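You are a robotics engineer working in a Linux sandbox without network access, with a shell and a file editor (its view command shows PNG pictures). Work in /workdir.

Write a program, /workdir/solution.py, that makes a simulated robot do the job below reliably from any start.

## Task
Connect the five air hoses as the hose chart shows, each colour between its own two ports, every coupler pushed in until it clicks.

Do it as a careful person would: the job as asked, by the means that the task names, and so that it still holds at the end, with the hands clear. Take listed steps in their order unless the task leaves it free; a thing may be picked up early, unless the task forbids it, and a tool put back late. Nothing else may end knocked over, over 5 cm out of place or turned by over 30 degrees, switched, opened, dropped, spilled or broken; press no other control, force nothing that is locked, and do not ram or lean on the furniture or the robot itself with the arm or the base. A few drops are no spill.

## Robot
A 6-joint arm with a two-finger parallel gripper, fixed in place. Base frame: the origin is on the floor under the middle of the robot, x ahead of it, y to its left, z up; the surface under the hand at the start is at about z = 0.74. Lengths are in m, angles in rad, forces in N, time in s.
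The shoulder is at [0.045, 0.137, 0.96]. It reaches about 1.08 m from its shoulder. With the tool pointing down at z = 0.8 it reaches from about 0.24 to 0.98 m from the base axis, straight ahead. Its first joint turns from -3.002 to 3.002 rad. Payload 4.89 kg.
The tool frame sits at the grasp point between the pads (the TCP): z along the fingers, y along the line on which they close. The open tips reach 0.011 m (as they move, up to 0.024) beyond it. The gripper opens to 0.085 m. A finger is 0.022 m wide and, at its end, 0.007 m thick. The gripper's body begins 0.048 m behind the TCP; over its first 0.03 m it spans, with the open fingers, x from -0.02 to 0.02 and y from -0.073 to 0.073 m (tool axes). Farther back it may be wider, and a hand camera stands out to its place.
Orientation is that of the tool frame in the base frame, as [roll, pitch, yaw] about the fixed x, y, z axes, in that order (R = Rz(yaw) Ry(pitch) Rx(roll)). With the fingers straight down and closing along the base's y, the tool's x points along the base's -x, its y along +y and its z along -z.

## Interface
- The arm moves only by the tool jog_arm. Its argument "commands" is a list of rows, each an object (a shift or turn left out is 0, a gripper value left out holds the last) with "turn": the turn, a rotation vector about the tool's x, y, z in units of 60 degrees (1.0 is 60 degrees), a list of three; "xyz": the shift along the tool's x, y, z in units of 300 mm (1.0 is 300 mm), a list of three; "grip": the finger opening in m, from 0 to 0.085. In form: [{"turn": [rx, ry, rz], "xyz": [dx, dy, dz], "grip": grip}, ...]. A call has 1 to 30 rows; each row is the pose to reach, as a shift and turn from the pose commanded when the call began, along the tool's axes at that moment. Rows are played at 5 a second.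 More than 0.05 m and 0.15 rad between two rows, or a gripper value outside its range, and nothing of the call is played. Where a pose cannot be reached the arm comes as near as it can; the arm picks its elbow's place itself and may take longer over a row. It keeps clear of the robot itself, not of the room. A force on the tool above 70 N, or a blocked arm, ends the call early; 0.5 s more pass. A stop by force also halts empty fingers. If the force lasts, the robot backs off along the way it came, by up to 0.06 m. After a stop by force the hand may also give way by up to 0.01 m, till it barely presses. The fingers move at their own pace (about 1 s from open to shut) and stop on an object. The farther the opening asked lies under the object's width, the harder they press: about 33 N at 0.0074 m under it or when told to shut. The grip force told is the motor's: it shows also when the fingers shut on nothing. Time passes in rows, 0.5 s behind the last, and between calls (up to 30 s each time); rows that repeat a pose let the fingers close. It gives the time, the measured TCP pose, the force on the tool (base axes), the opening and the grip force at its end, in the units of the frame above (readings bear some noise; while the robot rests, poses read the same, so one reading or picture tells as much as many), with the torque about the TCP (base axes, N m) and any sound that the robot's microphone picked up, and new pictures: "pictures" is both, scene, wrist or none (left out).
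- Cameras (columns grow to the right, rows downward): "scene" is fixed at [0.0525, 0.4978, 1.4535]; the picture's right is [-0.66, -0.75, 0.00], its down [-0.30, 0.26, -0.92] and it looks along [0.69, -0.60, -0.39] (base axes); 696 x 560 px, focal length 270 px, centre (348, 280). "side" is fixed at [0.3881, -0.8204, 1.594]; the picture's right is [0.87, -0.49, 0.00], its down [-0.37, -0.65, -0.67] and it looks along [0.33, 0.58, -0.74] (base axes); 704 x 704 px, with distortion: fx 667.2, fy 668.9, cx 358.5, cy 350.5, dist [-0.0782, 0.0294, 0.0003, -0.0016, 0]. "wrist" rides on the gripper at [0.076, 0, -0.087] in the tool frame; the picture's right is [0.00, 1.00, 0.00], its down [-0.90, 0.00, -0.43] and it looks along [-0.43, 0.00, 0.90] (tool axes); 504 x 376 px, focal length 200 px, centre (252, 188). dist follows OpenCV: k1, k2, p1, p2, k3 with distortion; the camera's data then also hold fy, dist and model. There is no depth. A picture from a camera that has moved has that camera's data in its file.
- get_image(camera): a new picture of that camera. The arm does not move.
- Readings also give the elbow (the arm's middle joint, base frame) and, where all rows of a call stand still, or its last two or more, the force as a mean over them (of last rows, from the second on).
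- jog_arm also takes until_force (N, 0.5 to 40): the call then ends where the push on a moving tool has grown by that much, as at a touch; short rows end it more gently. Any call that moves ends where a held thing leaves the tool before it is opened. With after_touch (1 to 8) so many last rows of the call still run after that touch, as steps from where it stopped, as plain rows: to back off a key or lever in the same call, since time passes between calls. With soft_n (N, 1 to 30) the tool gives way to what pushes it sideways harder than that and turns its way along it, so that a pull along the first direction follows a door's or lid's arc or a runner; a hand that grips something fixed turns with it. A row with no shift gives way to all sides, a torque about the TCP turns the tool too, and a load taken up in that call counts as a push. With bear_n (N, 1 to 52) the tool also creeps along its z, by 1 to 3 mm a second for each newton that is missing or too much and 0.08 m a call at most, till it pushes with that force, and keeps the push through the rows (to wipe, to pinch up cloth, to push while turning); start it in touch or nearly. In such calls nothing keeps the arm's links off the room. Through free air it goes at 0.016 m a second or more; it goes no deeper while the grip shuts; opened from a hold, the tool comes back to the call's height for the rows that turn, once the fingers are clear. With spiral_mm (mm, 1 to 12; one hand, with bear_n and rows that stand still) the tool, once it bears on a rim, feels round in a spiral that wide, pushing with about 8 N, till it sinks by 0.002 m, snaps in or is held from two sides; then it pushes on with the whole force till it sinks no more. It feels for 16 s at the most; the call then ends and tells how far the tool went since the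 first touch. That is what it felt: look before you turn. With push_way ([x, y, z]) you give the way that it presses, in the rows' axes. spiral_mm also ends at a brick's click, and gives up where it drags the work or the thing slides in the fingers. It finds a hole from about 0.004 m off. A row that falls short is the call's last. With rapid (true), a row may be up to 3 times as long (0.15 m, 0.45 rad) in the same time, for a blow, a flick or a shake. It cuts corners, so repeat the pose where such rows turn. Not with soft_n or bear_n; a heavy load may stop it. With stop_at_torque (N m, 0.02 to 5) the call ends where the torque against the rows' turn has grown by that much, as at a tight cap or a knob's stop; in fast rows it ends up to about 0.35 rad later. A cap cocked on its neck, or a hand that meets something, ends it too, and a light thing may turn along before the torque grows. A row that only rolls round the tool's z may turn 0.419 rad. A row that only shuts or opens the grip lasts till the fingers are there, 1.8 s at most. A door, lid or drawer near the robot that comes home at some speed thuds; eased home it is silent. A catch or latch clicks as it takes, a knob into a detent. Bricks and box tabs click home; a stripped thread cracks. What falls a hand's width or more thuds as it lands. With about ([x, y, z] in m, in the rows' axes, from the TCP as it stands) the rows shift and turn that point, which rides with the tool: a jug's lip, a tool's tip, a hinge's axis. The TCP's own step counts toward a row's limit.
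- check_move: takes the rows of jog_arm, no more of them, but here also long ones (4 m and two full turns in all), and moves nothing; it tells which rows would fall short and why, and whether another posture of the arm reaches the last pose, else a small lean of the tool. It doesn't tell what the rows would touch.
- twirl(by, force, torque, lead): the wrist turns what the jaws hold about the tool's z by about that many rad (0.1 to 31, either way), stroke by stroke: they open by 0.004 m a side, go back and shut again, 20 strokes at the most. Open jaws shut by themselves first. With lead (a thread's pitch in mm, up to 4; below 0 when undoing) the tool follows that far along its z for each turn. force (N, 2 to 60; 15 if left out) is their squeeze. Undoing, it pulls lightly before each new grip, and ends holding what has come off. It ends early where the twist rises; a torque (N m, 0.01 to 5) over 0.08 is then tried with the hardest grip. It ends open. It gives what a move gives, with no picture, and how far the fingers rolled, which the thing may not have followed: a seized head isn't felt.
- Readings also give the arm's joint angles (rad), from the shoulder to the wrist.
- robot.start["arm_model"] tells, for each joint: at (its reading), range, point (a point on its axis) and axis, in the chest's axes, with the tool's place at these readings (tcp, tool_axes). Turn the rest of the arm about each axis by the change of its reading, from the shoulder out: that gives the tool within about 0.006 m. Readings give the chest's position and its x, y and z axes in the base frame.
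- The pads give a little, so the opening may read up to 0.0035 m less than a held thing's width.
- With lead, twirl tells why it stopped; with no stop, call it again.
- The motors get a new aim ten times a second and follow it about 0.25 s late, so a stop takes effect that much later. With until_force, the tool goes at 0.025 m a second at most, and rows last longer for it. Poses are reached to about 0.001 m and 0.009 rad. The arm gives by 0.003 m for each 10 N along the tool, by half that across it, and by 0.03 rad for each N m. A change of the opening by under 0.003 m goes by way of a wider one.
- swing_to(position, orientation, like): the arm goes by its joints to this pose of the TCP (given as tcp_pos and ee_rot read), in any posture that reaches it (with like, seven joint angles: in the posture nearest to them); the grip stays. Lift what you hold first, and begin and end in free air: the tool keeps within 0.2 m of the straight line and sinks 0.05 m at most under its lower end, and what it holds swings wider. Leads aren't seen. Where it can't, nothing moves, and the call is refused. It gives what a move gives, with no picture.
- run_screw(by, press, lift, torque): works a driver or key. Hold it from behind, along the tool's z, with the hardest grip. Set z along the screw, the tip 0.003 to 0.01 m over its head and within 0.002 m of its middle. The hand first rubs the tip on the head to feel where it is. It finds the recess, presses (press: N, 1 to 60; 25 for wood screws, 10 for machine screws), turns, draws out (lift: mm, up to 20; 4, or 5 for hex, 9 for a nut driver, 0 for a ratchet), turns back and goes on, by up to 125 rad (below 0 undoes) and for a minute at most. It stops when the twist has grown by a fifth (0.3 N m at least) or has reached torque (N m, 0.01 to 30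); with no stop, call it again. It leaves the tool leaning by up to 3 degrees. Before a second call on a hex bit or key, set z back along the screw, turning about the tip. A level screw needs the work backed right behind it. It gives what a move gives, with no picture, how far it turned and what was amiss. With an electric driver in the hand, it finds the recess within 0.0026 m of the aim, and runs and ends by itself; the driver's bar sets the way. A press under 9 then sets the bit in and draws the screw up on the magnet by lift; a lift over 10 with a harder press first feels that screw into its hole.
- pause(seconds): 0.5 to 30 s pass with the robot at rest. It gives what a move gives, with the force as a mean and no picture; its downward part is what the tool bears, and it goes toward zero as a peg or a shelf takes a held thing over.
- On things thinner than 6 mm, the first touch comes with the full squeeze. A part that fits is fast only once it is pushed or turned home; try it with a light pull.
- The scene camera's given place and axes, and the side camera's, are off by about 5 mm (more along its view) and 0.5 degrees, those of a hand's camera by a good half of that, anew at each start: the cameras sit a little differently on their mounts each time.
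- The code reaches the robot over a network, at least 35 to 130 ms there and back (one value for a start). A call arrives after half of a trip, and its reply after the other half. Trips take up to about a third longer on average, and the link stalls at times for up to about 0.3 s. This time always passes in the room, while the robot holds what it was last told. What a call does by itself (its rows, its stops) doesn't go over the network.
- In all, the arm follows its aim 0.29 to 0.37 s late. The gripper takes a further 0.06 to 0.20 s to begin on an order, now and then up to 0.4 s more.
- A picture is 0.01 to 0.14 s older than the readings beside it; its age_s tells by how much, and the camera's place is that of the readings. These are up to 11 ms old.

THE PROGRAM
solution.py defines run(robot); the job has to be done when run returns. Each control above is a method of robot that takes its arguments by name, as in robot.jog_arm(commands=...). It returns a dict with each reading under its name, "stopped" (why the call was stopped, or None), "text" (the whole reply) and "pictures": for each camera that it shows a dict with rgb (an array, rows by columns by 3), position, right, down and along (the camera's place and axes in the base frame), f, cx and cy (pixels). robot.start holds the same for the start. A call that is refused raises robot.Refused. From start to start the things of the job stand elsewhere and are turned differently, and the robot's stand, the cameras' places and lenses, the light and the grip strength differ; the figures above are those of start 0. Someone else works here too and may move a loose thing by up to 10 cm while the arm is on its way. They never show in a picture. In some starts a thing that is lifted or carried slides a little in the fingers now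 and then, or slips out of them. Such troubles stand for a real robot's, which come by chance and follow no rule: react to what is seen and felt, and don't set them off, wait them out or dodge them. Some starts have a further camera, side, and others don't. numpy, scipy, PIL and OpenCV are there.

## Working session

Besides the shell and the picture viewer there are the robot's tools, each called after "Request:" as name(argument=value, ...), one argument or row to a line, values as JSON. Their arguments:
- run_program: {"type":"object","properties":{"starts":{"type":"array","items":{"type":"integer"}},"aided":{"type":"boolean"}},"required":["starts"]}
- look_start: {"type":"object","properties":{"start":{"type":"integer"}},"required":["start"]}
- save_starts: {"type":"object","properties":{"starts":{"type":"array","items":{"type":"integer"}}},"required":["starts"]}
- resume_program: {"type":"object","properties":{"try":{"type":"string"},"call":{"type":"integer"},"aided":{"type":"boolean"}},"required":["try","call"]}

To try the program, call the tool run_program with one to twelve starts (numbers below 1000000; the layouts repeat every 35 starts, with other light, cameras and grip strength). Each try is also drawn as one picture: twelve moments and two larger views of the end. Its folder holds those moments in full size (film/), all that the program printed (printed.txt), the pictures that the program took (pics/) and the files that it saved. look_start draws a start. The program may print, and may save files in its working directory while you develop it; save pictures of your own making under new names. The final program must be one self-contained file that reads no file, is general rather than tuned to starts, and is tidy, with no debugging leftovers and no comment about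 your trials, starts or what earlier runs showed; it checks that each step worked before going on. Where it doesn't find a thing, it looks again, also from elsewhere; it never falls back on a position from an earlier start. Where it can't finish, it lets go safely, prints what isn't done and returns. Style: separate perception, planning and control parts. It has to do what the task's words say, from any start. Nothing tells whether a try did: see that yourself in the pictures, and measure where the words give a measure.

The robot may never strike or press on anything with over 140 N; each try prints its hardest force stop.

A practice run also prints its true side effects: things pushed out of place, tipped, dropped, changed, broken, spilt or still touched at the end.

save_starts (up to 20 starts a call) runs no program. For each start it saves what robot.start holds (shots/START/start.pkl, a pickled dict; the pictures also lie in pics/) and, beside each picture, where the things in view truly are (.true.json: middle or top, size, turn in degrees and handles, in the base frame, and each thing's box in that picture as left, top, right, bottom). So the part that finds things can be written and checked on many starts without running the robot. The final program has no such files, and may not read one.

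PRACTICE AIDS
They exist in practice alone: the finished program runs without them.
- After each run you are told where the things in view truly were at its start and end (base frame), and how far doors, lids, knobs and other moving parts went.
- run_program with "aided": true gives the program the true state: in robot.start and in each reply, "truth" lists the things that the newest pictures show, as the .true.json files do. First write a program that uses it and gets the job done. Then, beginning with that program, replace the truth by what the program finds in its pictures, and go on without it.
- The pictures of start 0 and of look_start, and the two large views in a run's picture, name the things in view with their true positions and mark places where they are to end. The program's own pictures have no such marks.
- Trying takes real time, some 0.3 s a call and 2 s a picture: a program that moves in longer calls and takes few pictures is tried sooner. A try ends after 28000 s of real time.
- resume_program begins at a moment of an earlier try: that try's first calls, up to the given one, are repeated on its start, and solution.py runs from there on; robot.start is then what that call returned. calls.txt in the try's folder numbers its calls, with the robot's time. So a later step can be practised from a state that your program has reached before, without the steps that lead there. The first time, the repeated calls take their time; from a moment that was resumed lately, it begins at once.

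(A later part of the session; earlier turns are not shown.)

Request:
run_program(
  starts=[3500,3501,3502,3503,3504,3505,3506,3507,3508,3509,3510,3511],
)

```text
start 3500: the program ran to its end; ended at 1008 s after 605 calls; force stops 0; side effects: none; picture: runs/045_start3500/film.png
truly, at the start (base frame, m): blue hose middle [0.662, -0.122, 0.744]; blue coupler middle [0.646, 0.031, 0.747], turned -174.0 degrees; blue coupler middle [0.677, -0.275, 0.747], turned -174.0 degrees; red hose middle [0.88, -0.179, 0.743]; red coupler middle [0.919, 0.026, 0.747], turned 165.0 degrees; red coupler middle [0.845, -0.384, 0.747], turned 169.0 degrees; yellow hose middle [0.828, -0.218, 0.743]; yellow coupler middle [0.833, 0.075, 0.747], turned 177.0 degrees; yellow coupler middle [0.82, -0.512, 0.747], turned 177.0 degrees; green hose middle [0.592, -0.261, 0.744]; green coupler middle [0.553, -0.082, 0.747], turned -168.0 degrees; green coupler middle [0.628, -0.441, 0.747], turned -168.0 degrees; black hose middle [0.887, -0.42, 0.743]; black coupler middle [0.9, -0.222, 0.747], turned 174.0 degrees; black coupler middle [0.872, -0.618, 0.747], turned 175.0 degrees
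truly, at the end (base frame, m): blue hose middle [0.741, -0.196, 0.885]; blue coupler middle [0.726, -0.15, 0.805], turned 1.0 degrees; blue coupler middle [0.727, -0.218, 0.805], turned 121.0 degrees; red hose middle [0.761, -0.161, 0.887]; red coupler middle [0.727, -0.04, 0.805], turned 1.0 degrees; red coupler middle [0.727, -0.254, 0.805], turned 138.0 degrees; yellow hose middle [0.756, -0.118, 0.913]; yellow coupler middle [0.727, -0.326, 0.805], turned 0.0 degrees; yellow coupler middle [0.727, 0.07, 0.805], turned 180.0 degrees; green hose middle [0.748, -0.352, 0.894]; green coupler middle [0.727, -0.29, 0.805], turned 46.0 degrees; green coupler middle [0.727, -0.435, 0.805], turned -180.0 degrees; black hose middle [0.749, -0.463, 0.898]; black coupler middle [0.727, -0.362, 0.805], turned 0.0 degrees; black coupler middle [0.727, -0.545, 0.806], turned 136.0 degrees

start 3501: the program ran to its end; ended at 1047 s after 648 calls; force stops 0; side effects: none; picture: runs/045_start3501/film.png
truly, at the start (base frame, m): blue hose middle [0.585, -0.02, 0.744]; blue coupler middle [0.56, 0.132, 0.747], turned -175.0 degrees; blue coupler middle [0.601, -0.173, 0.747], turned -178.0 degrees; red hose middle [0.844, -0.12, 0.745]; red coupler middle [0.863, 0.086, 0.747], turned 156.0 degrees; red coupler middle [0.86, -0.327, 0.748], turned -84.0 degrees; yellow hose middle [0.782, -0.217, 0.743]; yellow coupler middle [0.747, 0.074, 0.747], turned -176.0 degrees; yellow coupler middle [0.814, -0.509, 0.747], turned -176.0 degrees; green hose middle [0.556, -0.239, 0.744]; green coupler middle [0.507, -0.063, 0.747], turned -161.0 degrees; green coupler middle [0.569, -0.42, 0.747], turned 176.0 degrees; black hose middle [0.849, -0.288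, 0.744]; black coupler middle [0.868, -0.091, 0.747], turned 164.0 degrees; black coupler middle [0.85, -0.487, 0.747], turned -179.0 degrees
truly, at the end (base frame, m): blue hose middle [0.69, -0.091, 0.886]; blue coupler middle [0.676, -0.05, 0.805], turned 0.0 degrees; blue coupler middle [0.676, -0.118, 0.805], turned 147.0 degrees; red hose middle [0.707, -0.062, 0.887]; red coupler middle [0.677, 0.06, 0.805], turned -44.0 degrees; red coupler middle [0.677, -0.154, 0.805], turned -179.0 degrees; yellow hose middle [0.69, -0.009, 0.872]; yellow coupler middle [0.676, -0.226, 0.805], turned -1.0 degrees; yellow coupler middle [0.677, 0.17, 0.805], turned -135.0 degrees; green hose middle [0.692, -0.25, 0.895]; green coupler middle [0.677, -0.19, 0.805], turned 36.0 degrees; green coupler middle [0.677, -0.335, 0.805], turned -179.0 degrees; black hose middle [0.716, -0.354, 0.89]; black coupler middle [0.678, -0.445, 0.806], turned -1.0 degrees; black coupler middle [0.677, -0.262, 0.805], turned 180.0 degrees

start 3502: the program ran to its end; ended at 1020 s after 587 calls; force stops 0; side effects: none; picture: runs/045_start3502/film.png
truly, at the start (base frame, m): blue hose middle [0.581, -0.097, 0.744]; blue coupler middle [0.538, 0.05, 0.747], turned -164.0 degrees; blue coupler middle [0.623, -0.245, 0.747], turned -164.0 degrees; red hose middle [0.799, -0.157, 0.745]; red coupler middle [0.788, 0.051, 0.747], turned 179.0 degrees; red coupler middle [0.804, -0.365, 0.747], turned 168.0 degrees; yellow hose middle [0.785, -0.206, 0.743]; yellow coupler middle [0.841, 0.08, 0.747], turned 172.0 degrees; yellow coupler middle [0.723, -0.492, 0.747], turned 166.0 degrees; green hose middle [0.552, -0.214, 0.744]; green coupler middle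 [0.552, -0.03, 0.747], turned -179.0 degrees; green coupler middle [0.551, -0.397, 0.747], turned -180.0 degrees; black hose middle [0.834, -0.311, 0.743]; black coupler middle [0.841, -0.112, 0.747], turned 176.0 degrees; black coupler middle [0.826, -0.509, 0.747], turned 176.0 degrees
truly, at the end (base frame, m): blue hose middle [0.694, -0.09, 0.885]; blue coupler middle [0.676, -0.05, 0.805], turned -1.0 degrees; blue coupler middle [0.677, -0.118, 0.805], turned 180.0 degrees; red hose middle [0.708, -0.061, 0.888]; red coupler middle [0.677, 0.06, 0.805], turned 0.0 degrees; red coupler middle [0.677, -0.154, 0.805], turned 140.0 degrees; yellow hose middle [0.702, -0.012, 0.908]; yellow coupler middle [0.677, -0.226, 0.805], turned 2.0 degrees; yellow coupler middle [0.677, 0.17, 0.805], turned -179.0 degrees; green hose middle [0.691, -0.25, 0.896]; green coupler middle [0.677, -0.19, 0.805], turned 40.0 degrees; green coupler middle [0.677, -0.335, 0.805], turned -180.0 degrees; black hose middle [0.691, -0.365, 0.9]; black coupler middle [0.677, -0.262, 0.805], turned 0.0 degrees; black coupler middle [0.676, -0.445, 0.805], turned 137.0 degrees

start 3503: the program ran to its end; ended at 1092 s after 647 calls; force stops 0; side effects: none; picture: runs/045_start3503/film.png
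truly, at the start (base frame, m): blue hose middle [0.551, -0.11, 0.744]; blue coupler middle [0.534, 0.042, 0.747], turned -173.0 degrees; blue coupler middle [0.567, -0.263, 0.747], turned -173.0 degrees; red hose middle [0.779, -0.178, 0.746]; red coupler middle [0.792, 0.028, 0.747], turned 162.0 degrees; red coupler middle [0.825, -0.375, 0.748], turned -64.0 degrees; yellow hose middle [0.716, -0.213, 0.744]; yellow coupler middle [0.68, 0.077, 0.747], turned -178.0 degrees; yellow coupler middle [0.806, -0.487, 0.747], turned -113.0 degrees; green hose middle [0.488, -0.369, 0.744]; green coupler middle [0.454, -0.189, 0.747], turned -170.0 degrees; green coupler middle [0.519, -0.55, 0.747], turned -170.0 degrees; black hose middle [0.744, -0.407, 0.743]; black coupler middle [0.787, -0.214, 0.747], turned 84.0 degrees; black coupler middle [0.706, -0.602, 0.747], turned 166.0 degrees
truly, at the end (base frame, m): blue hose middle [0.636, -0.193, 0.887]; blue coupler middle [0.626, -0.15, 0.805], turned -1.0 degrees; blue coupler middle [0.627, -0.218, 0.805], turned 137.0 degrees; red hose middle [0.654, -0.152, 0.894]; red coupler middle [0.627, -0.04, 0.805], turned 44.0 degrees; red coupler middle [0.626, -0.254, 0.805], turned 91.0 degrees; yellow hose middle [0.625, -0.145, 0.865]; yellow coupler middle [0.626, 0.07, 0.805], turned 44.0 degrees; yellow coupler middle [0.627, -0.326, 0.805], turned 90.0 degrees; green hose middle [0.637, -0.35, 0.897]; green coupler middle [0.626, -0.29, 0.805], turned 41.0 degrees; green coupler middle [0.627, -0.435, 0.805], turned 180.0 degrees; black hose middle [0.642, -0.465, 0.899]; black coupler middle [0.627, -0.362, 0.805], turned 2.0 degrees; black coupler middle [0.627, -0.545, 0.805], turned 134.0 degrees

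start 3504: the program ran to its end; ended at 1034 s after 620 calls; force stops 0; side effects: none; picture: runs/045_start3504/film.png
truly, at the start (base frame, m): blue hose middle [0.611, -0.224, 0.745]; blue coupler middle [0.66, -0.078, 0.747], turned 155.0 degrees; blue coupler middle [0.557, -0.368, 0.748], turned -112.0 degrees; red hose middle [0.791, -0.178, 0.752]; red coupler middle [0.806, 0.029, 0.747], turned -5.0 degrees; red coupler middle [0.764, -0.383, 0.749], turned 163.0 degrees; yellow hose middle [0.838, -0.168, 0.743]; yellow coupler middle [0.863, 0.122, 0.747], turned -179.0 degrees; yellow coupler middle [0.791, -0.457, 0.747], turned 176.0 degrees; green hose middle [0.573, -0.247, 0.744]; green coupler middle [0.57, -0.064, 0.747], turned 179.0 degrees; green coupler middle [0.575, -0.431, 0.747], turned 177.0 degrees; black hose middle [0.824, -0.239, 0.745]; black coupler middle [0.788, -0.044, 0.747], turned -176.0 degrees; black coupler middle [0.855, -0.435, 0.747], turned -177.0 degrees
truly, at the end (base frame, m): blue hose middle [0.736, -0.143, 0.887]; blue coupler middle [0.726, -0.1, 0.805], turned 0.0 degrees; blue coupler middle [0.727, -0.168, 0.805], turned 147.0 degrees; red hose middle [0.743, -0.105, 0.9]; red coupler middle [0.728, 0.01, 0.805], turned 135.0 degrees; red coupler middle [0.727, -0.204, 0.805], turned 3.0 degrees; yellow hose middle [0.725, -0.067, 0.853]; yellow coupler middle [0.726, -0.276, 0.805], turned 2.0 degrees; yellow coupler middle [0.727, 0.12, 0.805], turned -170.0 degrees; green hose middle [0.74, -0.3, 0.897]; green coupler middle [0.727, -0.24, 0.806], turned 41.0 degrees; green coupler middle [0.727, -0.385, 0.805], turned -179.0 degrees; black hose middle [0.741, -0.415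, 0.9]; black coupler middle [0.726, -0.312, 0.805], turned 0.0 degrees; black coupler middle [0.726, -0.495, 0.805], turned 136.0 degrees

start 3505: the program ran to its end; ended at 1314 s after 749 calls; force stops 0; side effects: none; picture: runs/045_start3505/film.png
truly, at the start (base frame, m): blue hose middle [0.626, -0.177, 0.744]; blue coupler middle [0.597, -0.027, 0.747], turned -169.0 degrees; blue coupler middle [0.654, -0.328, 0.747], turned -169.0 degrees; red hose middle [0.821, -0.089, 0.745]; red coupler middle [0.854, 0.117, 0.747], turned 165.0 degrees; red coupler middle [0.785, -0.294, 0.748], turned -101.0 degrees; yellow hose middle [0.803, -0.155, 0.743]; yellow coupler middle [0.81, 0.138, 0.747], turned 175.0 degrees; yellow coupler middle [0.795, -0.449, 0.747], turned 174.0 degrees; green hose middle [0.6, -0.357, 0.744]; green coupler middle [0.549, -0.181, 0.747], turned -164.0 degrees; green coupler middle [0.649, -0.534, 0.747], turned -164.0 degrees; black hose middle [0.932, -0.187, 0.746]; black coupler middle [0.885, 0.005, 0.747], turned 178.0 degrees; black coupler middle [0.992, -0.374, 0.748], turned -76.0 degrees
truly, at the end (base frame, m): blue hose middle [0.737, -0.12, 0.885]; blue coupler middle [0.726, -0.1, 0.805], turned 45.0 degrees; blue coupler middle [0.727, -0.168, 0.805], turned -178.0 degrees; red hose middle [0.76, -0.11, 0.886]; red coupler middle [0.728, 0.01, 0.805], turned -1.0 degrees; red coupler middle [0.727, -0.204, 0.805], turned 136.0 degrees; yellow hose middle [0.741, -0.058, 0.875]; yellow coupler middle [0.727, -0.276, 0.805], turned 0.0 degrees; yellow coupler middle [0.727, 0.12, 0.805], turned -137.0 degrees; green hose middle [0.736, -0.299, 0.897]; green coupler middle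 [0.727, -0.24, 0.805], turned 57.0 degrees; green coupler middle [0.727, -0.385, 0.805], turned -179.0 degrees; black hose middle [0.742, -0.406, 0.901]; black coupler middle [0.726, -0.312, 0.805], turned -34.0 degrees; black coupler middle [0.727, -0.495, 0.805], turned -92.0 degrees

start 3506: the program ran to its end; ended at 1062 s after 632 calls; force stops 0; side effects: none; picture: runs/045_start3506/film.png
truly, at the start (base frame, m): blue hose middle [0.425, -0.186, 0.744]; blue coupler middle [0.439, -0.033, 0.747], turned 175.0 degrees; blue coupler middle [0.41, -0.338, 0.747], turned 175.0 degrees; red hose middle [0.718, -0.184, 0.751]; red coupler middle [0.735, 0.023, 0.747], turned 173.0 degrees; red coupler middle [0.722, -0.392, 0.747], turned 1.0 degrees; yellow hose middle [0.706, -0.238, 0.744]; yellow coupler middle [0.675, 0.048, 0.747], turned 173.0 degrees; yellow coupler middle [0.788, -0.518, 0.747], turned 12.0 degrees; green hose middle [0.475, -0.264, 0.744]; green coupler middle [0.538, -0.092, 0.747], turned 160.0 degrees; green coupler middle [0.411, -0.436, 0.747], turned 160.0 degrees; black hose middle [0.689, -0.329, 0.747]; black coupler middle [0.753, -0.141, 0.747], turned -25.0 degrees; black coupler middle [0.645, -0.523, 0.747], turned 174.0 degrees; hose chart middle [0.931, -0.164, 0.873], turned -102.0 degrees
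truly, at the end (base frame, m): blue hose middle [0.591, -0.125, 0.886]; blue coupler middle [0.576, -0.1, 0.805], turned -12.0 degrees; blue coupler middle [0.577, -0.168, 0.805], turned -179.0 degrees; red hose middle [0.605, -0.103, 0.896]; red coupler middle [0.576, 0.01, 0.805], turned -90.0 degrees; red coupler middle [0.577, -0.204, 0.805], turned -122.0 degrees; yellow hose middle [0.605, -0.064, 0.911]; yellow coupler middle [0.576, -0.276, 0.805], turned 1.0 degrees; yellow coupler middle [0.577, 0.12, 0.805], turned -179.0 degrees; green hose middle [0.6, -0.305, 0.894]; green coupler middle [0.577, -0.24, 0.805], turned 45.0 degrees; green coupler middle [0.577, -0.385, 0.805], turned -180.0 degrees; black hose middle [0.609, -0.395, 0.891]; black coupler middle [0.577, -0.312, 0.806], turned 92.0 degrees; black coupler middle [0.577, -0.495, 0.805], turned 91.0 degrees

start 3507: the program ran to its end; ended at 1049 s after 619 calls; force stops 0; side effects: none; picture: runs/045_start3507/film.png
truly, at the start (base frame, m): blue hose middle [0.467, -0.095, 0.744]; blue coupler middle [0.413, 0.048, 0.747], turned -162.0 degrees; blue coupler middle [0.528, -0.236, 0.747], turned -156.0 degrees; red hose middle [0.703, -0.099, 0.743]; red coupler middle [0.721, 0.109, 0.747], turned 172.0 degrees; red coupler middle [0.683, -0.306, 0.747], turned 173.0 degrees; yellow hose middle [0.675, -0.326, 0.743]; yellow coupler middle [0.66, -0.033, 0.747], turned -179.0 degrees; yellow coupler middle [0.687, -0.619, 0.747], turned -179.0 degrees; green hose middle [0.474, -0.212, 0.745]; green coupler middle [0.506, -0.033, 0.748], turned -108.0 degrees; green coupler middle [0.484, -0.393, 0.747], turned -173.0 degrees; black hose middle [0.729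, -0.328, 0.743]; black coupler middle [0.74, -0.13, 0.747], turned 175.0 degrees; black coupler middle [0.717, -0.527, 0.747], turned 175.0 degrees
truly, at the end (base frame, m): blue hose middle [0.598, -0.137, 0.883]; blue coupler middle [0.576, -0.1, 0.805], turned -1.0 degrees; blue coupler middle [0.577, -0.168, 0.805], turned 178.0 degrees; red hose middle [0.611, -0.1, 0.892]; red coupler middle [0.577, 0.01, 0.805], turned 1.0 degrees; red coupler middle [0.577, -0.204, 0.805], turned -171.0 degrees; yellow hose middle [0.604, -0.061, 0.905]; yellow coupler middle [0.577, -0.276, 0.805], turned 1.0 degrees; yellow coupler middle [0.577, 0.12, 0.805], turned -179.0 degrees; green hose middle [0.596, -0.3, 0.895]; green coupler middle [0.577, -0.24, 0.805], turned 45.0 degrees; green coupler middle [0.577, -0.385, 0.805], turned -180.0 degrees; black hose middle [0.595, -0.414, 0.898]; black coupler middle [0.577, -0.312, 0.805], turned 0.0 degrees; black coupler middle [0.576, -0.495, 0.805], turned 136.0 degrees

start 3508: the program ran to its end; ended at 1061 s after 636 calls; force stops 0; side effects: none; picture: runs/045_start3508/film.png
truly, at the start (base frame, m): blue hose middle [0.594, -0.095, 0.744]; blue coupler middle [0.565, 0.056, 0.747], turned -169.0 degrees; blue coupler middle [0.622, -0.246, 0.747], turned -169.0 degrees; red hose middle [0.877, -0.184, 0.743]; red coupler middle [0.875, 0.024, 0.747], turned 178.0 degrees; red coupler middle [0.878, -0.393, 0.747], turned 178.0 degrees; yellow hose middle [0.8, -0.203, 0.743]; yellow coupler middle [0.827, 0.089, 0.747], turned 173.0 degrees; yellow coupler middle [0.771, -0.495, 0.747], turned 173.0 degrees; green hose middle [0.548, -0.297, 0.744]; green coupler middle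 [0.545, -0.113, 0.747], turned -179.0 degrees; green coupler middle [0.55, -0.48, 0.747], turned -180.0 degrees; black hose middle [0.842, -0.276, 0.743]; black coupler middle [0.863, -0.078, 0.747], turned 172.0 degrees; black coupler middle [0.819, -0.473, 0.747], turned 172.0 degrees
truly, at the end (base frame, m): blue hose middle [0.686, -0.141, 0.887]; blue coupler middle [0.676, -0.1, 0.805], turned 1.0 degrees; blue coupler middle [0.677, -0.168, 0.805], turned 142.0 degrees; red hose middle [0.71, -0.111, 0.884]; red coupler middle [0.677, 0.01, 0.805], turned -1.0 degrees; red coupler middle [0.677, -0.204, 0.805], turned 137.0 degrees; yellow hose middle [0.692, -0.059, 0.875]; yellow coupler middle [0.676, -0.276, 0.805], turned 0.0 degrees; yellow coupler middle [0.677, 0.12, 0.805], turned -157.0 degrees; green hose middle [0.69, -0.3, 0.896]; green coupler middle [0.677, -0.24, 0.805], turned 33.0 degrees; green coupler middle [0.676, -0.385, 0.805], turned -180.0 degrees; black hose middle [0.713, -0.405, 0.89]; black coupler middle [0.677, -0.495, 0.805], turned 4.0 degrees; black coupler middle [0.677, -0.312, 0.805], turned 180.0 degrees

start 3509: the program ran to its end; ended at 1033 s after 604 calls; force stops 0; side effects: none; picture: runs/045_start3509/film.png
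truly, at the start (base frame, m): blue hose middle [0.572, -0.214, 0.746]; blue coupler middle [0.516, -0.072, 0.747], turned -102.0 degrees; blue coupler middle [0.612, -0.362, 0.747], turned -160.0 degrees; red hose middle [0.788, -0.208, 0.743]; red coupler middle [0.803, -0.001, 0.747], turned 175.0 degrees; red coupler middle [0.735, -0.407, 0.747], turned 152.0 degrees; yellow hose middle [0.807, -0.199, 0.743]; yellow coupler middle [0.837, 0.093, 0.747], turned 172.0 degrees; yellow coupler middle [0.743, -0.484, 0.747], turned 157.0 degrees; green hose middle [0.563, -0.225, 0.744]; green coupler middle [0.582, -0.043, 0.747], turned 177.0 degrees; green coupler middle [0.54, -0.407, 0.747], turned 175.0 degrees; black hose middle [0.823, -0.391, 0.744]; black coupler middle [0.886, -0.203, 0.747], turned 158.0 degrees; black coupler middle [0.758, -0.579, 0.747], turned 158.0 degrees
truly, at the end (base frame, m): blue hose middle [0.695, -0.141, 0.884]; blue coupler middle [0.676, -0.1, 0.805], turned -1.0 degrees; blue coupler middle [0.677, -0.168, 0.805], turned 154.0 degrees; red hose middle [0.708, -0.11, 0.888]; red coupler middle [0.677, 0.01, 0.805], turned -1.0 degrees; red coupler middle [0.677, -0.204, 0.805], turned 134.0 degrees; yellow hose middle [0.704, -0.058, 0.899]; yellow coupler middle [0.677, -0.276, 0.805], turned 0.0 degrees; yellow coupler middle [0.677, 0.12, 0.805], turned -150.0 degrees; green hose middle [0.692, -0.3, 0.896]; green coupler middle [0.677, -0.24, 0.805], turned 35.0 degrees; green coupler middle [0.677, -0.385, 0.805], turned -180.0 degrees; black hose middle [0.693, -0.414, 0.899]; black coupler middle [0.677, -0.312, 0.805], turned 0.0 degrees; black coupler middle [0.677, -0.495, 0.805], turned 135.0 degrees

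start 3510: the program ran to its end; ended at 1364 s after 832 calls; force stops 0; side effects: none; picture: runs/045_start3510/film.png
truly, at the start (base frame, m): blue hose middle [0.679, -0.136, 0.744]; blue coupler middle [0.633, 0.01, 0.747], turned -162.0 degrees; blue coupler middle [0.72, -0.284, 0.747], turned -166.0 degrees; red hose middle [0.943, -0.129, 0.747]; red coupler middle [0.89, 0.072, 0.747], turned -168.0 degrees; red coupler middle [1.038, -0.311, 0.748], turned 37.0 degrees; yellow hose middle [0.928, -0.207, 0.743]; yellow coupler middle [0.987, 0.079, 0.747], turned 166.0 degrees; yellow coupler middle [0.887, -0.497, 0.747], turned 174.0 degrees; green hose middle [0.722, -0.361, 0.744]; green coupler middle [0.737, -0.179, 0.747], turned 178.0 degrees; green coupler middle [0.729, -0.543, 0.747], turned -167.0 degrees; black hose middle [0.849, -0.247, 0.744]; black coupler middle [0.873, -0.051, 0.747], turned 163.0 degrees; black coupler middle [0.851, -0.445, 0.747], turned -178.0 degrees
truly, at the end (base frame, m): blue hose middle [0.79, -0.092, 0.887]; blue coupler middle [0.776, -0.05, 0.805], turned -1.0 degrees; blue coupler middle [0.777, -0.118, 0.805], turned 140.0 degrees; red hose middle [0.788, -0.054, 0.902]; red coupler middle [0.777, 0.06, 0.805], turned -89.0 degrees; red coupler middle [0.777, -0.154, 0.805], turned -74.0 degrees; yellow hose middle [0.787, -0.007, 0.905]; yellow coupler middle [0.777, -0.226, 0.805], turned 1.0 degrees; yellow coupler middle [0.777, 0.17, 0.805], turned -156.0 degrees; green hose middle [0.787, -0.251, 0.897]; green coupler middle [0.777, -0.19, 0.805], turned 44.0 degrees; green coupler middle [0.777, -0.335, 0.805], turned -179.0 degrees; black hose middle [0.796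, -0.341, 0.898]; black coupler middle [0.777, -0.262, 0.805], turned 41.0 degrees; black coupler middle [0.777, -0.445, 0.805], turned -180.0 degrees

start 3511: the program ran to its end; ended at 1143 s after 673 calls; force stops 0; side effects: none; picture: runs/045_start3511/film.png
truly, at the start (base frame, m): blue hose middle [0.62, -0.117, 0.746]; blue coupler middle [0.571, 0.028, 0.747], turned -170.0 degrees; blue coupler middle [0.676, -0.261, 0.748], turned -69.0 degrees; red hose middle [0.905, -0.07, 0.743]; red coupler middle [0.911, 0.135, 0.747], turned 165.0 degrees; red coupler middle [0.947, -0.272, 0.747], turned -166.0 degrees; yellow hose middle [0.812, -0.098, 0.743]; yellow coupler middle [0.785, 0.195, 0.747], turned -180.0 degrees; yellow coupler middle [0.837, -0.39, 0.747], turned 179.0 degrees; green hose middle [0.638, -0.191, 0.744]; green coupler middle [0.634, -0.008, 0.747], turned -177.0 degrees; green coupler middle [0.632, -0.374, 0.747], turned 180.0 degrees; black hose middle [0.81, -0.343, 0.745]; black coupler middle [0.847, -0.149, 0.748], turned -111.0 degrees; black coupler middle [0.798, -0.541, 0.747], turned 172.0 degrees
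truly, at the end (base frame, m): blue hose middle [0.739, -0.092, 0.887]; blue coupler middle [0.726, -0.05, 0.805], turned -1.0 degrees; blue coupler middle [0.727, -0.118, 0.805], turned 131.0 degrees; red hose middle [0.753, -0.058, 0.895]; red coupler middle [0.727, 0.06, 0.805], turned 0.0 degrees; red coupler middle [0.727, -0.154, 0.805], turned 138.0 degrees; yellow hose middle [0.744, -0.01, 0.905]; yellow coupler middle [0.726, -0.226, 0.805], turned 2.0 degrees; yellow coupler middle [0.727, 0.17, 0.805], turned -177.0 degrees; green hose middle [0.738, -0.252, 0.897]; green coupler middle [0.727, -0.19, 0.805], turned 50.0 degrees; green coupler middle [0.727, -0.335, 0.805], turned -178.0 degrees; black hose middle [0.747, -0.341, 0.897]; black coupler middle [0.727, -0.262, 0.805], turned 45.0 degrees; black coupler middle [0.726, -0.445, 0.805], turned -179.0 degrees
```

```bash
cd /workdir; cat runs/045_start*/printed.txt; python3 ce.py runs/045_start*
```

```text
runs/045_start3500 0 mm -0 deg  match 0.82
runs/045_start3501 1 mm -0 deg  match 0.77
runs/045_start3502 0 mm -0 deg  match 0.62
runs/045_start3503 0 mm -0 deg  match 1.00
runs/045_start3504 0 mm 0 deg  match 0.85
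runs/045_start3505 19 mm 1 deg  match 0.49
runs/045_start3506 0 mm -0 deg  match 0.82
runs/045_start3507 0 mm -0 deg  match 0.75
runs/045_start3508 0 mm 0 deg  match 0.68
runs/045_start3509 0 mm 0 deg  match 1.00
runs/045_start3510 6 mm -1 deg  match 0.77
runs/045_start3511 1 mm -0 deg  match 0.69
```

Request:
run_program(
  starts=[3512,3513,3514,3515,3516,3517,3518,3519,3520,3521,3522,3523],
)

```text
start 3512: the program ran to its end; ended at 1048 s after 615 calls; force stops 0; side effects: none; picture: runs/046_start3512/film.png
truly, at the start (base frame, m): blue hose middle [0.641, -0.239, 0.744]; blue coupler middle [0.623, -0.086, 0.747], turned -173.0 degrees; blue coupler middle [0.658, -0.391, 0.747], turned -173.0 degrees; red hose middle [0.84, -0.155, 0.745]; red coupler middle [0.861, 0.052, 0.747], turned 117.0 degrees; red coupler middle [0.792, -0.358, 0.748], turned -173.0 degrees; yellow hose middle [0.832, -0.264, 0.743]; yellow coupler middle [0.822, 0.029, 0.747], turned 177.0 degrees; yellow coupler middle [0.84, -0.558, 0.747], turned 178.0 degrees; green hose middle [0.586, -0.353, 0.744]; green coupler middle [0.617, -0.172, 0.747], turned 170.0 degrees; green coupler middle [0.553, -0.534, 0.747], turned 170.0 degrees; black hose middle [0.81, -0.424, 0.743]; black coupler middle [0.783, -0.228, 0.747], turned -178.0 degrees; black coupler middle [0.835, -0.621, 0.747], turned -175.0 degrees
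truly, at the end (base frame, m): blue hose middle [0.74, -0.192, 0.887]; blue coupler middle [0.726, -0.15, 0.805], turned 0.0 degrees; blue coupler middle [0.727, -0.218, 0.805], turned 149.0 degrees; red hose middle [0.755, -0.156, 0.896]; red coupler middle [0.727, -0.04, 0.805], turned -1.0 degrees; red coupler middle [0.727, -0.254, 0.805], turned 136.0 degrees; yellow hose middle [0.747, -0.108, 0.902]; yellow coupler middle [0.727, -0.326, 0.805], turned 1.0 degrees; yellow coupler middle [0.727, 0.07, 0.805], turned -142.0 degrees; green hose middle [0.743, -0.352, 0.896]; green coupler middle [0.727, -0.29, 0.805], turned 46.0 degrees; green coupler middle [0.727, -0.435, 0.805], turned 180.0 degrees; black hose middle [0.752, -0.441, 0.895]; black coupler middle [0.727, -0.362, 0.805], turned 41.0 degrees; black coupler middle [0.727, -0.545, 0.805], turned -179.0 degrees

start 3513: the program ran to its end; ended at 962 s after 590 calls; force stops 0; side effects: none; picture: runs/046_start3513/film.png
truly, at the start (base frame, m): blue hose middle [0.574, -0.1, 0.744]; blue coupler middle [0.53, 0.047, 0.747], turned -163.0 degrees; blue coupler middle [0.617, -0.248, 0.747], turned -163.0 degrees; red hose middle [0.816, -0.185, 0.743]; red coupler middle [0.83, 0.023, 0.747], turned 174.0 degrees; red coupler middle [0.778, -0.389, 0.747], turned 160.0 degrees; yellow hose middle [0.753, -0.25, 0.743]; yellow coupler middle [0.743, 0.043, 0.747], turned 180.0 degrees; yellow coupler middle [0.76, -0.544, 0.747], turned -180.0 degrees; green hose middle [0.608, -0.399, 0.744]; green coupler middle [0.564, -0.221, 0.747], turned -166.0 degrees; green coupler middle [0.656, -0.576, 0.748], turned -76.0 degrees; black hose middle [0.815, -0.287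, 0.744]; black coupler middle [0.851, -0.092, 0.747], turned 164.0 degrees; black coupler middle [0.779, -0.482, 0.747], turned 167.0 degrees
truly, at the end (base frame, m): blue hose middle [0.691, -0.143, 0.886]; blue coupler middle [0.676, -0.1, 0.805], turned 0.0 degrees; blue coupler middle [0.677, -0.168, 0.805], turned 120.0 degrees; red hose middle [0.703, -0.107, 0.896]; red coupler middle [0.677, 0.01, 0.805], turned 0.0 degrees; red coupler middle [0.677, -0.204, 0.805], turned 136.0 degrees; yellow hose middle [0.697, -0.056, 0.898]; yellow coupler middle [0.676, -0.276, 0.805], turned 0.0 degrees; yellow coupler middle [0.677, 0.12, 0.805], turned -135.0 degrees; green hose middle [0.693, -0.32, 0.896]; green coupler middle [0.677, -0.24, 0.805], turned 0.0 degrees; green coupler middle [0.677, -0.385, 0.805], turned 147.0 degrees; black hose middle [0.711, -0.406, 0.893]; black coupler middle [0.677, -0.495, 0.806], turned 5.0 degrees; black coupler middle [0.677, -0.312, 0.805], turned -179.0 degrees

start 3514: the program ran to its end; ended at 1011 s after 623 calls; force stops 0; side effects: none; picture: runs/046_start3514/film.png
truly, at the start (base frame, m): blue hose middle [0.655, -0.062, 0.744]; blue coupler middle [0.631, 0.089, 0.747], turned -170.0 degrees; blue coupler middle [0.679, -0.214, 0.747], turned -170.0 degrees; red hose middle [0.856, -0.165, 0.743]; red coupler middle [0.876, 0.043, 0.747], turned 172.0 degrees; red coupler middle [0.835, -0.372, 0.747], turned 172.0 degrees; yellow hose middle [0.804, -0.294, 0.743]; yellow coupler middle [0.818, -0.002, 0.747], turned 174.0 degrees; yellow coupler middle [0.742, -0.579, 0.747], turned 160.0 degrees; green hose middle [0.598, -0.202, 0.744]; green coupler middle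 [0.589, -0.018, 0.747], turned -178.0 degrees; green coupler middle [0.606, -0.385, 0.747], turned -178.0 degrees; black hose middle [0.868, -0.387, 0.743]; black coupler middle [0.866, -0.188, 0.747], turned 178.0 degrees; black coupler middle [0.869, -0.585, 0.747], turned 179.0 degrees
truly, at the end (base frame, m): blue hose middle [0.736, -0.144, 0.887]; blue coupler middle [0.726, -0.1, 0.805], turned 1.0 degrees; blue coupler middle [0.727, -0.168, 0.805], turned 114.0 degrees; red hose middle [0.76, -0.11, 0.888]; red coupler middle [0.727, 0.01, 0.805], turned 1.0 degrees; red coupler middle [0.727, -0.204, 0.805], turned 135.0 degrees; yellow hose middle [0.72, -0.077, 0.854]; yellow coupler middle [0.727, -0.276, 0.805], turned 1.0 degrees; yellow coupler middle [0.727, 0.12, 0.805], turned 135.0 degrees; green hose middle [0.742, -0.299, 0.895]; green coupler middle [0.727, -0.24, 0.805], turned 44.0 degrees; green coupler middle [0.727, -0.385, 0.805], turned -178.0 degrees; black hose middle [0.746, -0.414, 0.899]; black coupler middle [0.727, -0.312, 0.805], turned 0.0 degrees; black coupler middle [0.727, -0.495, 0.806], turned 135.0 degrees

start 3515: the program ran to its end; ended at 1395 s after 858 calls; force stops 0; side effects: none; picture: runs/046_start3515/film.png
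truly, at the start (base frame, m): blue hose middle [0.593, -0.229, 0.744]; blue coupler middle [0.618, -0.078, 0.747], turned 171.0 degrees; blue coupler middle [0.566, -0.381, 0.747], turned 171.0 degrees; red hose middle [0.849, -0.133, 0.745]; red coupler middle [0.867, 0.073, 0.747], turned 160.0 degrees; red coupler middle [0.868, -0.339, 0.747], turned -159.0 degrees; yellow hose middle [0.808, -0.328, 0.743]; yellow coupler middle [0.895, -0.049, 0.747], turned 152.0 degrees; yellow coupler middle [0.747, -0.614, 0.747], turned 164.0 degrees; green hose middle [0.635, -0.415, 0.744]; green coupler middle [0.624, -0.232, 0.747], turned -177.0 degrees; green coupler middle [0.643, -0.598, 0.747], turned -177.0 degrees; black hose middle [0.899, -0.281, 0.746]; black coupler middle [0.945, -0.089, 0.747], turned -12.0 degrees; black coupler middle [0.846, -0.472, 0.747], turned 165.0 degrees
truly, at the end (base frame, m): blue hose middle [0.747, -0.169, 0.882]; blue coupler middle [0.726, -0.15, 0.805], turned 22.0 degrees; blue coupler middle [0.727, -0.218, 0.805], turned 180.0 degrees; red hose middle [0.746, -0.16, 0.896]; red coupler middle [0.727, -0.04, 0.805], turned -1.0 degrees; red coupler middle [0.727, -0.254, 0.805], turned 139.0 degrees; yellow hose middle [0.718, -0.119, 0.842]; yellow coupler middle [0.727, -0.326, 0.805], turned 44.0 degrees; yellow coupler middle [0.727, 0.07, 0.805], turned -180.0 degrees; green hose middle [0.743, -0.35, 0.896]; green coupler middle [0.727, -0.29, 0.805], turned 28.0 degrees; green coupler middle [0.727, -0.435, 0.805], turned 180.0 degrees; black hose middle [0.764, -0.451, 0.888]; black coupler middle [0.727, -0.545, 0.805], turned -18.0 degrees; black coupler middle [0.727, -0.362, 0.805], turned 179.0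 degrees

start 3516: the program ran to its end; ended at 1034 s after 638 calls; force stops 0; side effects: none; picture: runs/046_start3516/film.png
truly, at the start (base frame, m): blue hose middle [0.647, -0.218, 0.744]; blue coupler middle [0.646, -0.065, 0.747], turned -179.0 degrees; blue coupler middle [0.647, -0.372, 0.747], turned -179.0 degrees; red hose middle [0.84, -0.301, 0.743]; red coupler middle [0.839, -0.093, 0.747], turned 174.0 degrees; red coupler middle [0.868, -0.507, 0.747], turned -170.0 degrees; yellow hose middle [0.795, -0.282, 0.743]; yellow coupler middle [0.791, 0.011, 0.747], turned 178.0 degrees; yellow coupler middle [0.796, -0.576, 0.747], turned 179.0 degrees; green hose middle [0.613, -0.44, 0.744]; green coupler middle [0.555, -0.266, 0.747], turned -162.0 degrees; green coupler middle [0.668, -0.615, 0.747], turned -162.0 degrees; black hose middle [0.84, -0.446, 0.746]; black coupler middle [0.88, -0.252, 0.748], turned 170.0 degrees; black coupler middle [0.828, -0.642, 0.748], turned 5.0 degrees
truly, at the end (base frame, m): blue hose middle [0.737, -0.221, 0.886]; blue coupler middle [0.726, -0.2, 0.805], turned 47.0 degrees; blue coupler middle [0.727, -0.268, 0.805], turned 179.0 degrees; red hose middle [0.751, -0.208, 0.897]; red coupler middle [0.727, -0.09, 0.805], turned 0.0 degrees; red coupler middle [0.727, -0.304, 0.805], turned 136.0 degrees; yellow hose middle [0.739, -0.155, 0.883]; yellow coupler middle [0.727, -0.376, 0.805], turned 0.0 degrees; yellow coupler middle [0.727, 0.02, 0.805], turned -136.0 degrees; green hose middle [0.746, -0.421, 0.895]; green coupler middle [0.727, -0.34, 0.805], turned 0.0 degrees; green coupler middle [0.727, -0.485, 0.805], turned 140.0 degrees; black hose middle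 [0.748, -0.513, 0.898]; black coupler middle [0.727, -0.412, 0.805], turned -45.0 degrees; black coupler middle [0.727, -0.595, 0.805], turned 180.0 degrees

start 3517: the program ran to its end; ended at 1038 s after 613 calls; force stops 0; side effects: none; picture: runs/046_start3517/film.png
truly, at the start (base frame, m): blue hose middle [0.605, -0.093, 0.744]; blue coupler middle [0.545, 0.049, 0.747], turned -156.0 degrees; blue coupler middle [0.665, -0.234, 0.747], turned -156.0 degrees; red hose middle [0.951, -0.182, 0.743]; red coupler middle [0.934, 0.025, 0.747], turned -178.0 degrees; red coupler middle [0.967, -0.39, 0.747], turned -178.0 degrees; yellow hose middle [0.871, -0.168, 0.744]; yellow coupler middle [0.81, 0.119, 0.747], turned -165.0 degrees; yellow coupler middle [0.935, -0.453, 0.747], turned -174.0 degrees; green hose middle [0.584, -0.237, 0.744]; green coupler middle [0.578, -0.053, 0.747], turned -179.0 degrees; green coupler middle [0.587, -0.42, 0.747], turned -179.0 degrees; black hose middle [0.868, -0.318, 0.743]; black coupler middle [0.916, -0.126, 0.747], turned 167.0 degrees; black coupler middle [0.824, -0.512, 0.747], turned 169.0 degrees
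truly, at the end (base frame, m): blue hose middle [0.738, -0.092, 0.887]; blue coupler middle [0.726, -0.05, 0.805], turned 0.0 degrees; blue coupler middle [0.727, -0.118, 0.805], turned 147.0 degrees; red hose middle [0.754, -0.057, 0.895]; red coupler middle [0.727, 0.06, 0.805], turned 0.0 degrees; red coupler middle [0.727, -0.154, 0.805], turned 135.0 degrees; yellow hose middle [0.722, -0.043, 0.85]; yellow coupler middle [0.727, 0.17, 0.805], turned -45.0 degrees; yellow coupler middle [0.727, -0.226, 0.805], turned -179.0 degrees; green hose middle [0.742, -0.25, 0.895]; green coupler middle [0.726, -0.19, 0.805], turned 38.0 degrees; green coupler middle [0.727, -0.335, 0.805], turned 180.0 degrees; black hose middle [0.763, -0.355, 0.891]; black coupler middle [0.727, -0.445, 0.805], turned 1.0 degrees; black coupler middle [0.727, -0.262, 0.805], turned 180.0 degrees

start 3518: the program ran to its end; ended at 1015 s after 586 calls; force stops 0; side effects: none; picture: runs/046_start3518/film.png
truly, at the start (base frame, m): blue hose middle [0.515, -0.111, 0.744]; blue coupler middle [0.492, 0.041, 0.747], turned -171.0 degrees; blue coupler middle [0.537, -0.262, 0.747], turned -171.0 degrees; red hose middle [0.817, -0.086, 0.743]; red coupler middle [0.874, 0.114, 0.747], turned 162.0 degrees; red coupler middle [0.764, -0.288, 0.747], turned 162.0 degrees; yellow hose middle [0.749, -0.074, 0.743]; yellow coupler middle [0.747, 0.22, 0.747], turned 177.0 degrees; yellow coupler middle [0.749, -0.367, 0.747], turned 178.0 degrees; green hose middle [0.561, -0.187, 0.744]; green coupler middle [0.569, -0.003, 0.747], turned 177.0 degrees; green coupler middle [0.552, -0.37, 0.747], turned 177.0 degrees; black hose middle [0.807, -0.222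, 0.744]; black coupler middle [0.795, -0.027, 0.748], turned -77.0 degrees; black coupler middle [0.785, -0.419, 0.747], turned 168.0 degrees
truly, at the end (base frame, m): blue hose middle [0.696, -0.092, 0.884]; blue coupler middle [0.676, -0.05, 0.805], turned 0.0 degrees; blue coupler middle [0.677, -0.118, 0.805], turned 135.0 degrees; red hose middle [0.709, -0.06, 0.888]; red coupler middle [0.677, 0.06, 0.805], turned 0.0 degrees; red coupler middle [0.677, -0.154, 0.805], turned 137.0 degrees; yellow hose middle [0.699, -0.011, 0.908]; yellow coupler middle [0.677, -0.226, 0.805], turned 1.0 degrees; yellow coupler middle [0.677, 0.17, 0.805], turned -176.0 degrees; green hose middle [0.691, -0.251, 0.896]; green coupler middle [0.677, -0.19, 0.805], turned 43.0 degrees; green coupler middle [0.677, -0.335, 0.805], turned -179.0 degrees; black hose middle [0.698, -0.342, 0.897]; black coupler middle [0.677, -0.262, 0.805], turned 17.0 degrees; black coupler middle [0.677, -0.445, 0.805], turned -179.0 degrees

start 3519: the program ran to its end; ended at 1060 s after 616 calls; force stops 0; side effects: none; picture: runs/046_start3519/film.png
truly, at the start (base frame, m): blue hose middle [0.484, -0.174, 0.744]; blue coupler middle [0.438, -0.027, 0.747], turned -162.0 degrees; blue coupler middle [0.53, -0.32, 0.747], turned -162.0 degrees; red hose middle [0.708, -0.085, 0.747]; red coupler middle [0.725, 0.123, 0.747], turned -6.0 degrees; red coupler middle [0.673, -0.29, 0.747], turned 167.0 degrees; yellow hose middle [0.697, -0.177, 0.743]; yellow coupler middle [0.694, 0.116, 0.747], turned 178.0 degrees; yellow coupler middle [0.697, -0.471, 0.747], turned 178.0 degrees; green hose middle [0.476, -0.363, 0.744]; green coupler middle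 [0.453, -0.181, 0.747], turned -173.0 degrees; green coupler middle [0.497, -0.545, 0.747], turned -173.0 degrees; black hose middle [0.757, -0.257, 0.743]; black coupler middle [0.735, -0.059, 0.747], turned -176.0 degrees; black coupler middle [0.777, -0.454, 0.747], turned -175.0 degrees
truly, at the end (base frame, m): blue hose middle [0.593, -0.135, 0.885]; blue coupler middle [0.575, -0.1, 0.805], turned 0.0 degrees; blue coupler middle [0.577, -0.168, 0.805], turned -167.0 degrees; red hose middle [0.609, -0.101, 0.892]; red coupler middle [0.577, 0.01, 0.805], turned 44.0 degrees; red coupler middle [0.577, -0.204, 0.805], turned 104.0 degrees; yellow hose middle [0.589, -0.062, 0.875]; yellow coupler middle [0.577, -0.276, 0.805], turned 1.0 degrees; yellow coupler middle [0.577, 0.12, 0.805], turned 180.0 degrees; green hose middle [0.598, -0.304, 0.895]; green coupler middle [0.577, -0.24, 0.805], turned 23.0 degrees; green coupler middle [0.577, -0.385, 0.805], turned -179.0 degrees; black hose middle [0.598, -0.414, 0.897]; black coupler middle [0.577, -0.312, 0.805], turned 0.0 degrees; black coupler middle [0.577, -0.495, 0.806], turned 136.0 degrees

start 3520: the program ran to its end; ended at 1063 s after 620 calls; force stops 0; side effects: none; picture: runs/046_start3520/film.png
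truly, at the start (base frame, m): blue hose middle [0.507, -0.108, 0.744]; blue coupler middle [0.487, 0.044, 0.747], turned -172.0 degrees; blue coupler middle [0.525, -0.261, 0.747], turned -172.0 degrees; red hose middle [0.767, -0.199, 0.743]; red coupler middle [0.749, 0.009, 0.747], turned -178.0 degrees; red coupler middle [0.783, -0.407, 0.747], turned -178.0 degrees; yellow hose middle [0.71, -0.213, 0.743]; yellow coupler middle [0.736, 0.079, 0.747], turned 173.0 degrees; yellow coupler middle [0.683, -0.506, 0.747], turned 173.0 degrees; green hose middle [0.477, -0.374, 0.744]; green coupler middle [0.454, -0.192, 0.747], turned -173.0 degrees; green coupler middle [0.499, -0.556, 0.747], turned -173.0 degrees; black hose middle [0.734, -0.287, 0.743]; black coupler middle [0.745, -0.089, 0.747], turned 175.0 degrees; black coupler middle [0.721, -0.485, 0.747], turned 175.0 degrees
truly, at the end (base frame, m): blue hose middle [0.601, -0.137, 0.882]; blue coupler middle [0.576, -0.1, 0.805], turned 1.0 degrees; blue coupler middle [0.577, -0.168, 0.805], turned -178.0 degrees; red hose middle [0.611, -0.103, 0.891]; red coupler middle [0.577, 0.01, 0.805], turned 0.0 degrees; red coupler middle [0.577, -0.204, 0.805], turned 138.0 degrees; yellow hose middle [0.607, -0.073, 0.906]; yellow coupler middle [0.577, -0.276, 0.805], turned 1.0 degrees; yellow coupler middle [0.577, 0.12, 0.805], turned 137.0 degrees; green hose middle [0.6, -0.303, 0.893]; green coupler middle [0.577, -0.24, 0.805], turned 41.0 degrees; green coupler middle [0.577, -0.385, 0.805], turned -178.0 degrees; black hose middle [0.612, -0.392, 0.888]; black coupler middle [0.577, -0.312, 0.805], turned 17.0 degrees; black coupler middle [0.577, -0.495, 0.805], turned -179.0 degrees

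start 3521: the program ran to its end; ended at 1022 s after 616 calls; force stops 0; side effects: none; picture: runs/046_start3521/film.png
truly, at the start (base frame, m): blue hose middle [0.574, -0.115, 0.744]; blue coupler middle [0.544, 0.036, 0.747], turned -168.0 degrees; blue coupler middle [0.603, -0.265, 0.747], turned -168.0 degrees; red hose middle [0.809, -0.201, 0.745]; red coupler middle [0.824, 0.007, 0.747], turned 171.0 degrees; red coupler middle [0.781, -0.408, 0.748], turned -100.0 degrees; yellow hose middle [0.787, -0.246, 0.744]; yellow coupler middle [0.759, 0.044, 0.747], turned 177.0 degrees; yellow coupler middle [0.882, -0.516, 0.747], turned -129.0 degrees; green hose middle [0.559, -0.381, 0.744]; green coupler middle [0.52, -0.202, 0.747], turned -168.0 degrees; green coupler middle [0.596, -0.561, 0.747], turned -168.0 degrees; black hose middle [0.8, -0.405, 0.743]; black coupler middle [0.825, -0.208, 0.747], turned 171.0 degrees; black coupler middle [0.773, -0.602, 0.747], turned 168.0 degrees
truly, at the end (base frame, m): blue hose middle [0.689, -0.194, 0.886]; blue coupler middle [0.676, -0.15, 0.805], turned 0.0 degrees; blue coupler middle [0.677, -0.218, 0.805], turned 121.0 degrees; red hose middle [0.697, -0.159, 0.898]; red coupler middle [0.677, -0.04, 0.805], turned -1.0 degrees; red coupler middle [0.677, -0.254, 0.805], turned 136.0 degrees; yellow hose middle [0.678, -0.148, 0.865]; yellow coupler middle [0.677, 0.07, 0.805], turned -1.0 degrees; yellow coupler middle [0.677, -0.326, 0.805], turned 138.0 degrees; green hose middle [0.69, -0.351, 0.896]; green coupler middle [0.677, -0.29, 0.805], turned 30.0 degrees; green coupler middle [0.677, -0.435, 0.805], turned -178.0 degrees; black hose middle [0.714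, -0.452, 0.89]; black coupler middle [0.677, -0.545, 0.805], turned 12.0 degrees; black coupler middle [0.677, -0.362, 0.805], turned -180.0 degrees

start 3522: the program ran to its end; ended at 1012 s after 592 calls; force stops 0; side effects: none; picture: runs/046_start3522/film.png
truly, at the start (base frame, m): blue hose middle [0.508, -0.11, 0.744]; blue coupler middle [0.509, 0.043, 0.747], turned -178.0 degrees; blue coupler middle [0.483, -0.261, 0.747], turned 163.0 degrees; red hose middle [0.865, -0.112, 0.747]; red coupler middle [0.87, 0.094, 0.747], turned 172.0 degrees; red coupler middle [0.906, -0.315, 0.747], turned 13.0 degrees; yellow hose middle [0.784, -0.124, 0.743]; yellow coupler middle [0.766, 0.169, 0.747], turned -178.0 degrees; yellow coupler middle [0.8, -0.417, 0.747], turned -178.0 degrees; green hose middle [0.542, -0.244, 0.744]; green coupler middle [0.552, -0.061, 0.747], turned 169.0 degrees; green coupler middle [0.529, -0.428, 0.747], turned 170.0 degrees; black hose middle [0.86, -0.199, 0.745]; black coupler middle [0.84, -0.002, 0.748], turned -98.0 degrees; black coupler middle [0.87, -0.397, 0.747], turned -178.0 degrees
truly, at the end (base frame, m): blue hose middle [0.686, -0.02, 0.886]; blue coupler middle [0.676, 0.0, 0.805], turned 45.0 degrees; blue coupler middle [0.677, -0.068, 0.805], turned -179.0 degrees; red hose middle [0.71, -0.003, 0.892]; red coupler middle [0.677, 0.11, 0.805], turned 180.0 degrees; red coupler middle [0.677, -0.104, 0.805], turned -44.0 degrees; yellow hose middle [0.691, 0.043, 0.885]; yellow coupler middle [0.677, -0.176, 0.805], turned 0.0 degrees; yellow coupler middle [0.677, 0.22, 0.805], turned -142.0 degrees; green hose middle [0.695, -0.2, 0.895]; green coupler middle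 [0.677, -0.14, 0.805], turned 34.0 degrees; green coupler middle [0.678, -0.285, 0.805], turned -180.0 degrees; black hose middle [0.713, -0.304, 0.89]; black coupler middle [0.677, -0.395, 0.805], turned 1.0 degrees; black coupler middle [0.677, -0.212, 0.805], turned 179.0 degrees

start 3523: the program ran to its end; ended at 976 s after 581 calls; force stops 0; side effects: none; picture: runs/046_start3523/film.png
truly, at the start (base frame, m): blue hose middle [0.509, -0.104, 0.744]; blue coupler middle [0.496, 0.049, 0.747], turned -175.0 degrees; blue coupler middle [0.52, -0.258, 0.747], turned -175.0 degrees; red hose middle [0.737, -0.168, 0.746]; red coupler middle [0.765, 0.029, 0.747], turned 161.0 degrees; red coupler middle [0.815, -0.346, 0.747], turned 45.0 degrees; yellow hose middle [0.679, -0.265, 0.743]; yellow coupler middle [0.656, 0.028, 0.747], turned -178.0 degrees; yellow coupler middle [0.699, -0.558, 0.747], turned -177.0 degrees; green hose middle [0.476, -0.259, 0.744]; green coupler middle [0.442, -0.079, 0.747], turned -170.0 degrees; green coupler middle [0.507, -0.44, 0.747], turned -170.0 degrees; black hose middle [0.763, -0.308, 0.746]; black coupler middle [0.783, -0.11, 0.747], turned 176.0 degrees; black coupler middle [0.741, -0.505, 0.747], turned 168.0 degrees
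truly, at the end (base frame, m): blue hose middle [0.595, -0.134, 0.885]; blue coupler middle [0.576, -0.1, 0.805], turned -2.0 degrees; blue coupler middle [0.577, -0.168, 0.805], turned -160.0 degrees; red hose middle [0.609, -0.101, 0.893]; red coupler middle [0.577, 0.01, 0.805], turned -46.0 degrees; red coupler middle [0.577, -0.204, 0.805], turned -168.0 degrees; yellow hose middle [0.631, -0.072, 0.893]; yellow coupler middle [0.577, -0.276, 0.805], turned 2.0 degrees; yellow coupler middle [0.577, 0.12, 0.805], turned 178.0 degrees; green hose middle [0.603, -0.319, 0.89]; green coupler middle [0.577, -0.24, 0.805], turned -2.0 degrees; green coupler middle [0.577, -0.385, 0.805], turned 148.0 degrees; black hose middle [0.593, -0.415, 0.899]; black coupler middle [0.577, -0.312, 0.805], turned 0.0 degrees; black coupler middle [0.577, -0.495, 0.805], turned 135.0 degrees
```

```bash
cd /workdir; cat runs/046_start*/printed.txt; python3 ce.py runs/046_start*
```

```text
runs/046_start3512 0 mm 0 deg  match 0.78
runs/046_start3513 0 mm 0 deg  match 0.74
runs/046_start3514 0 mm 0 deg  match 0.68
runs/046_start3515 8 mm -3 deg  match 0.61
runs/046_start3516 0 mm 0 deg  match 0.63
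runs/046_start3517 1 mm 0 deg  match 0.80
runs/046_start3518 0 mm 0 deg  match 0.70
runs/046_start3519 0 mm -0 deg  match 0.81
runs/046_start3520 0 mm 0 deg  match 1.00
runs/046_start3521 0 mm -0 deg  match 0.83
runs/046_start3522 0 mm -0 deg  match 0.99
runs/046_start3523 0 mm -0 deg  match 0.77
```

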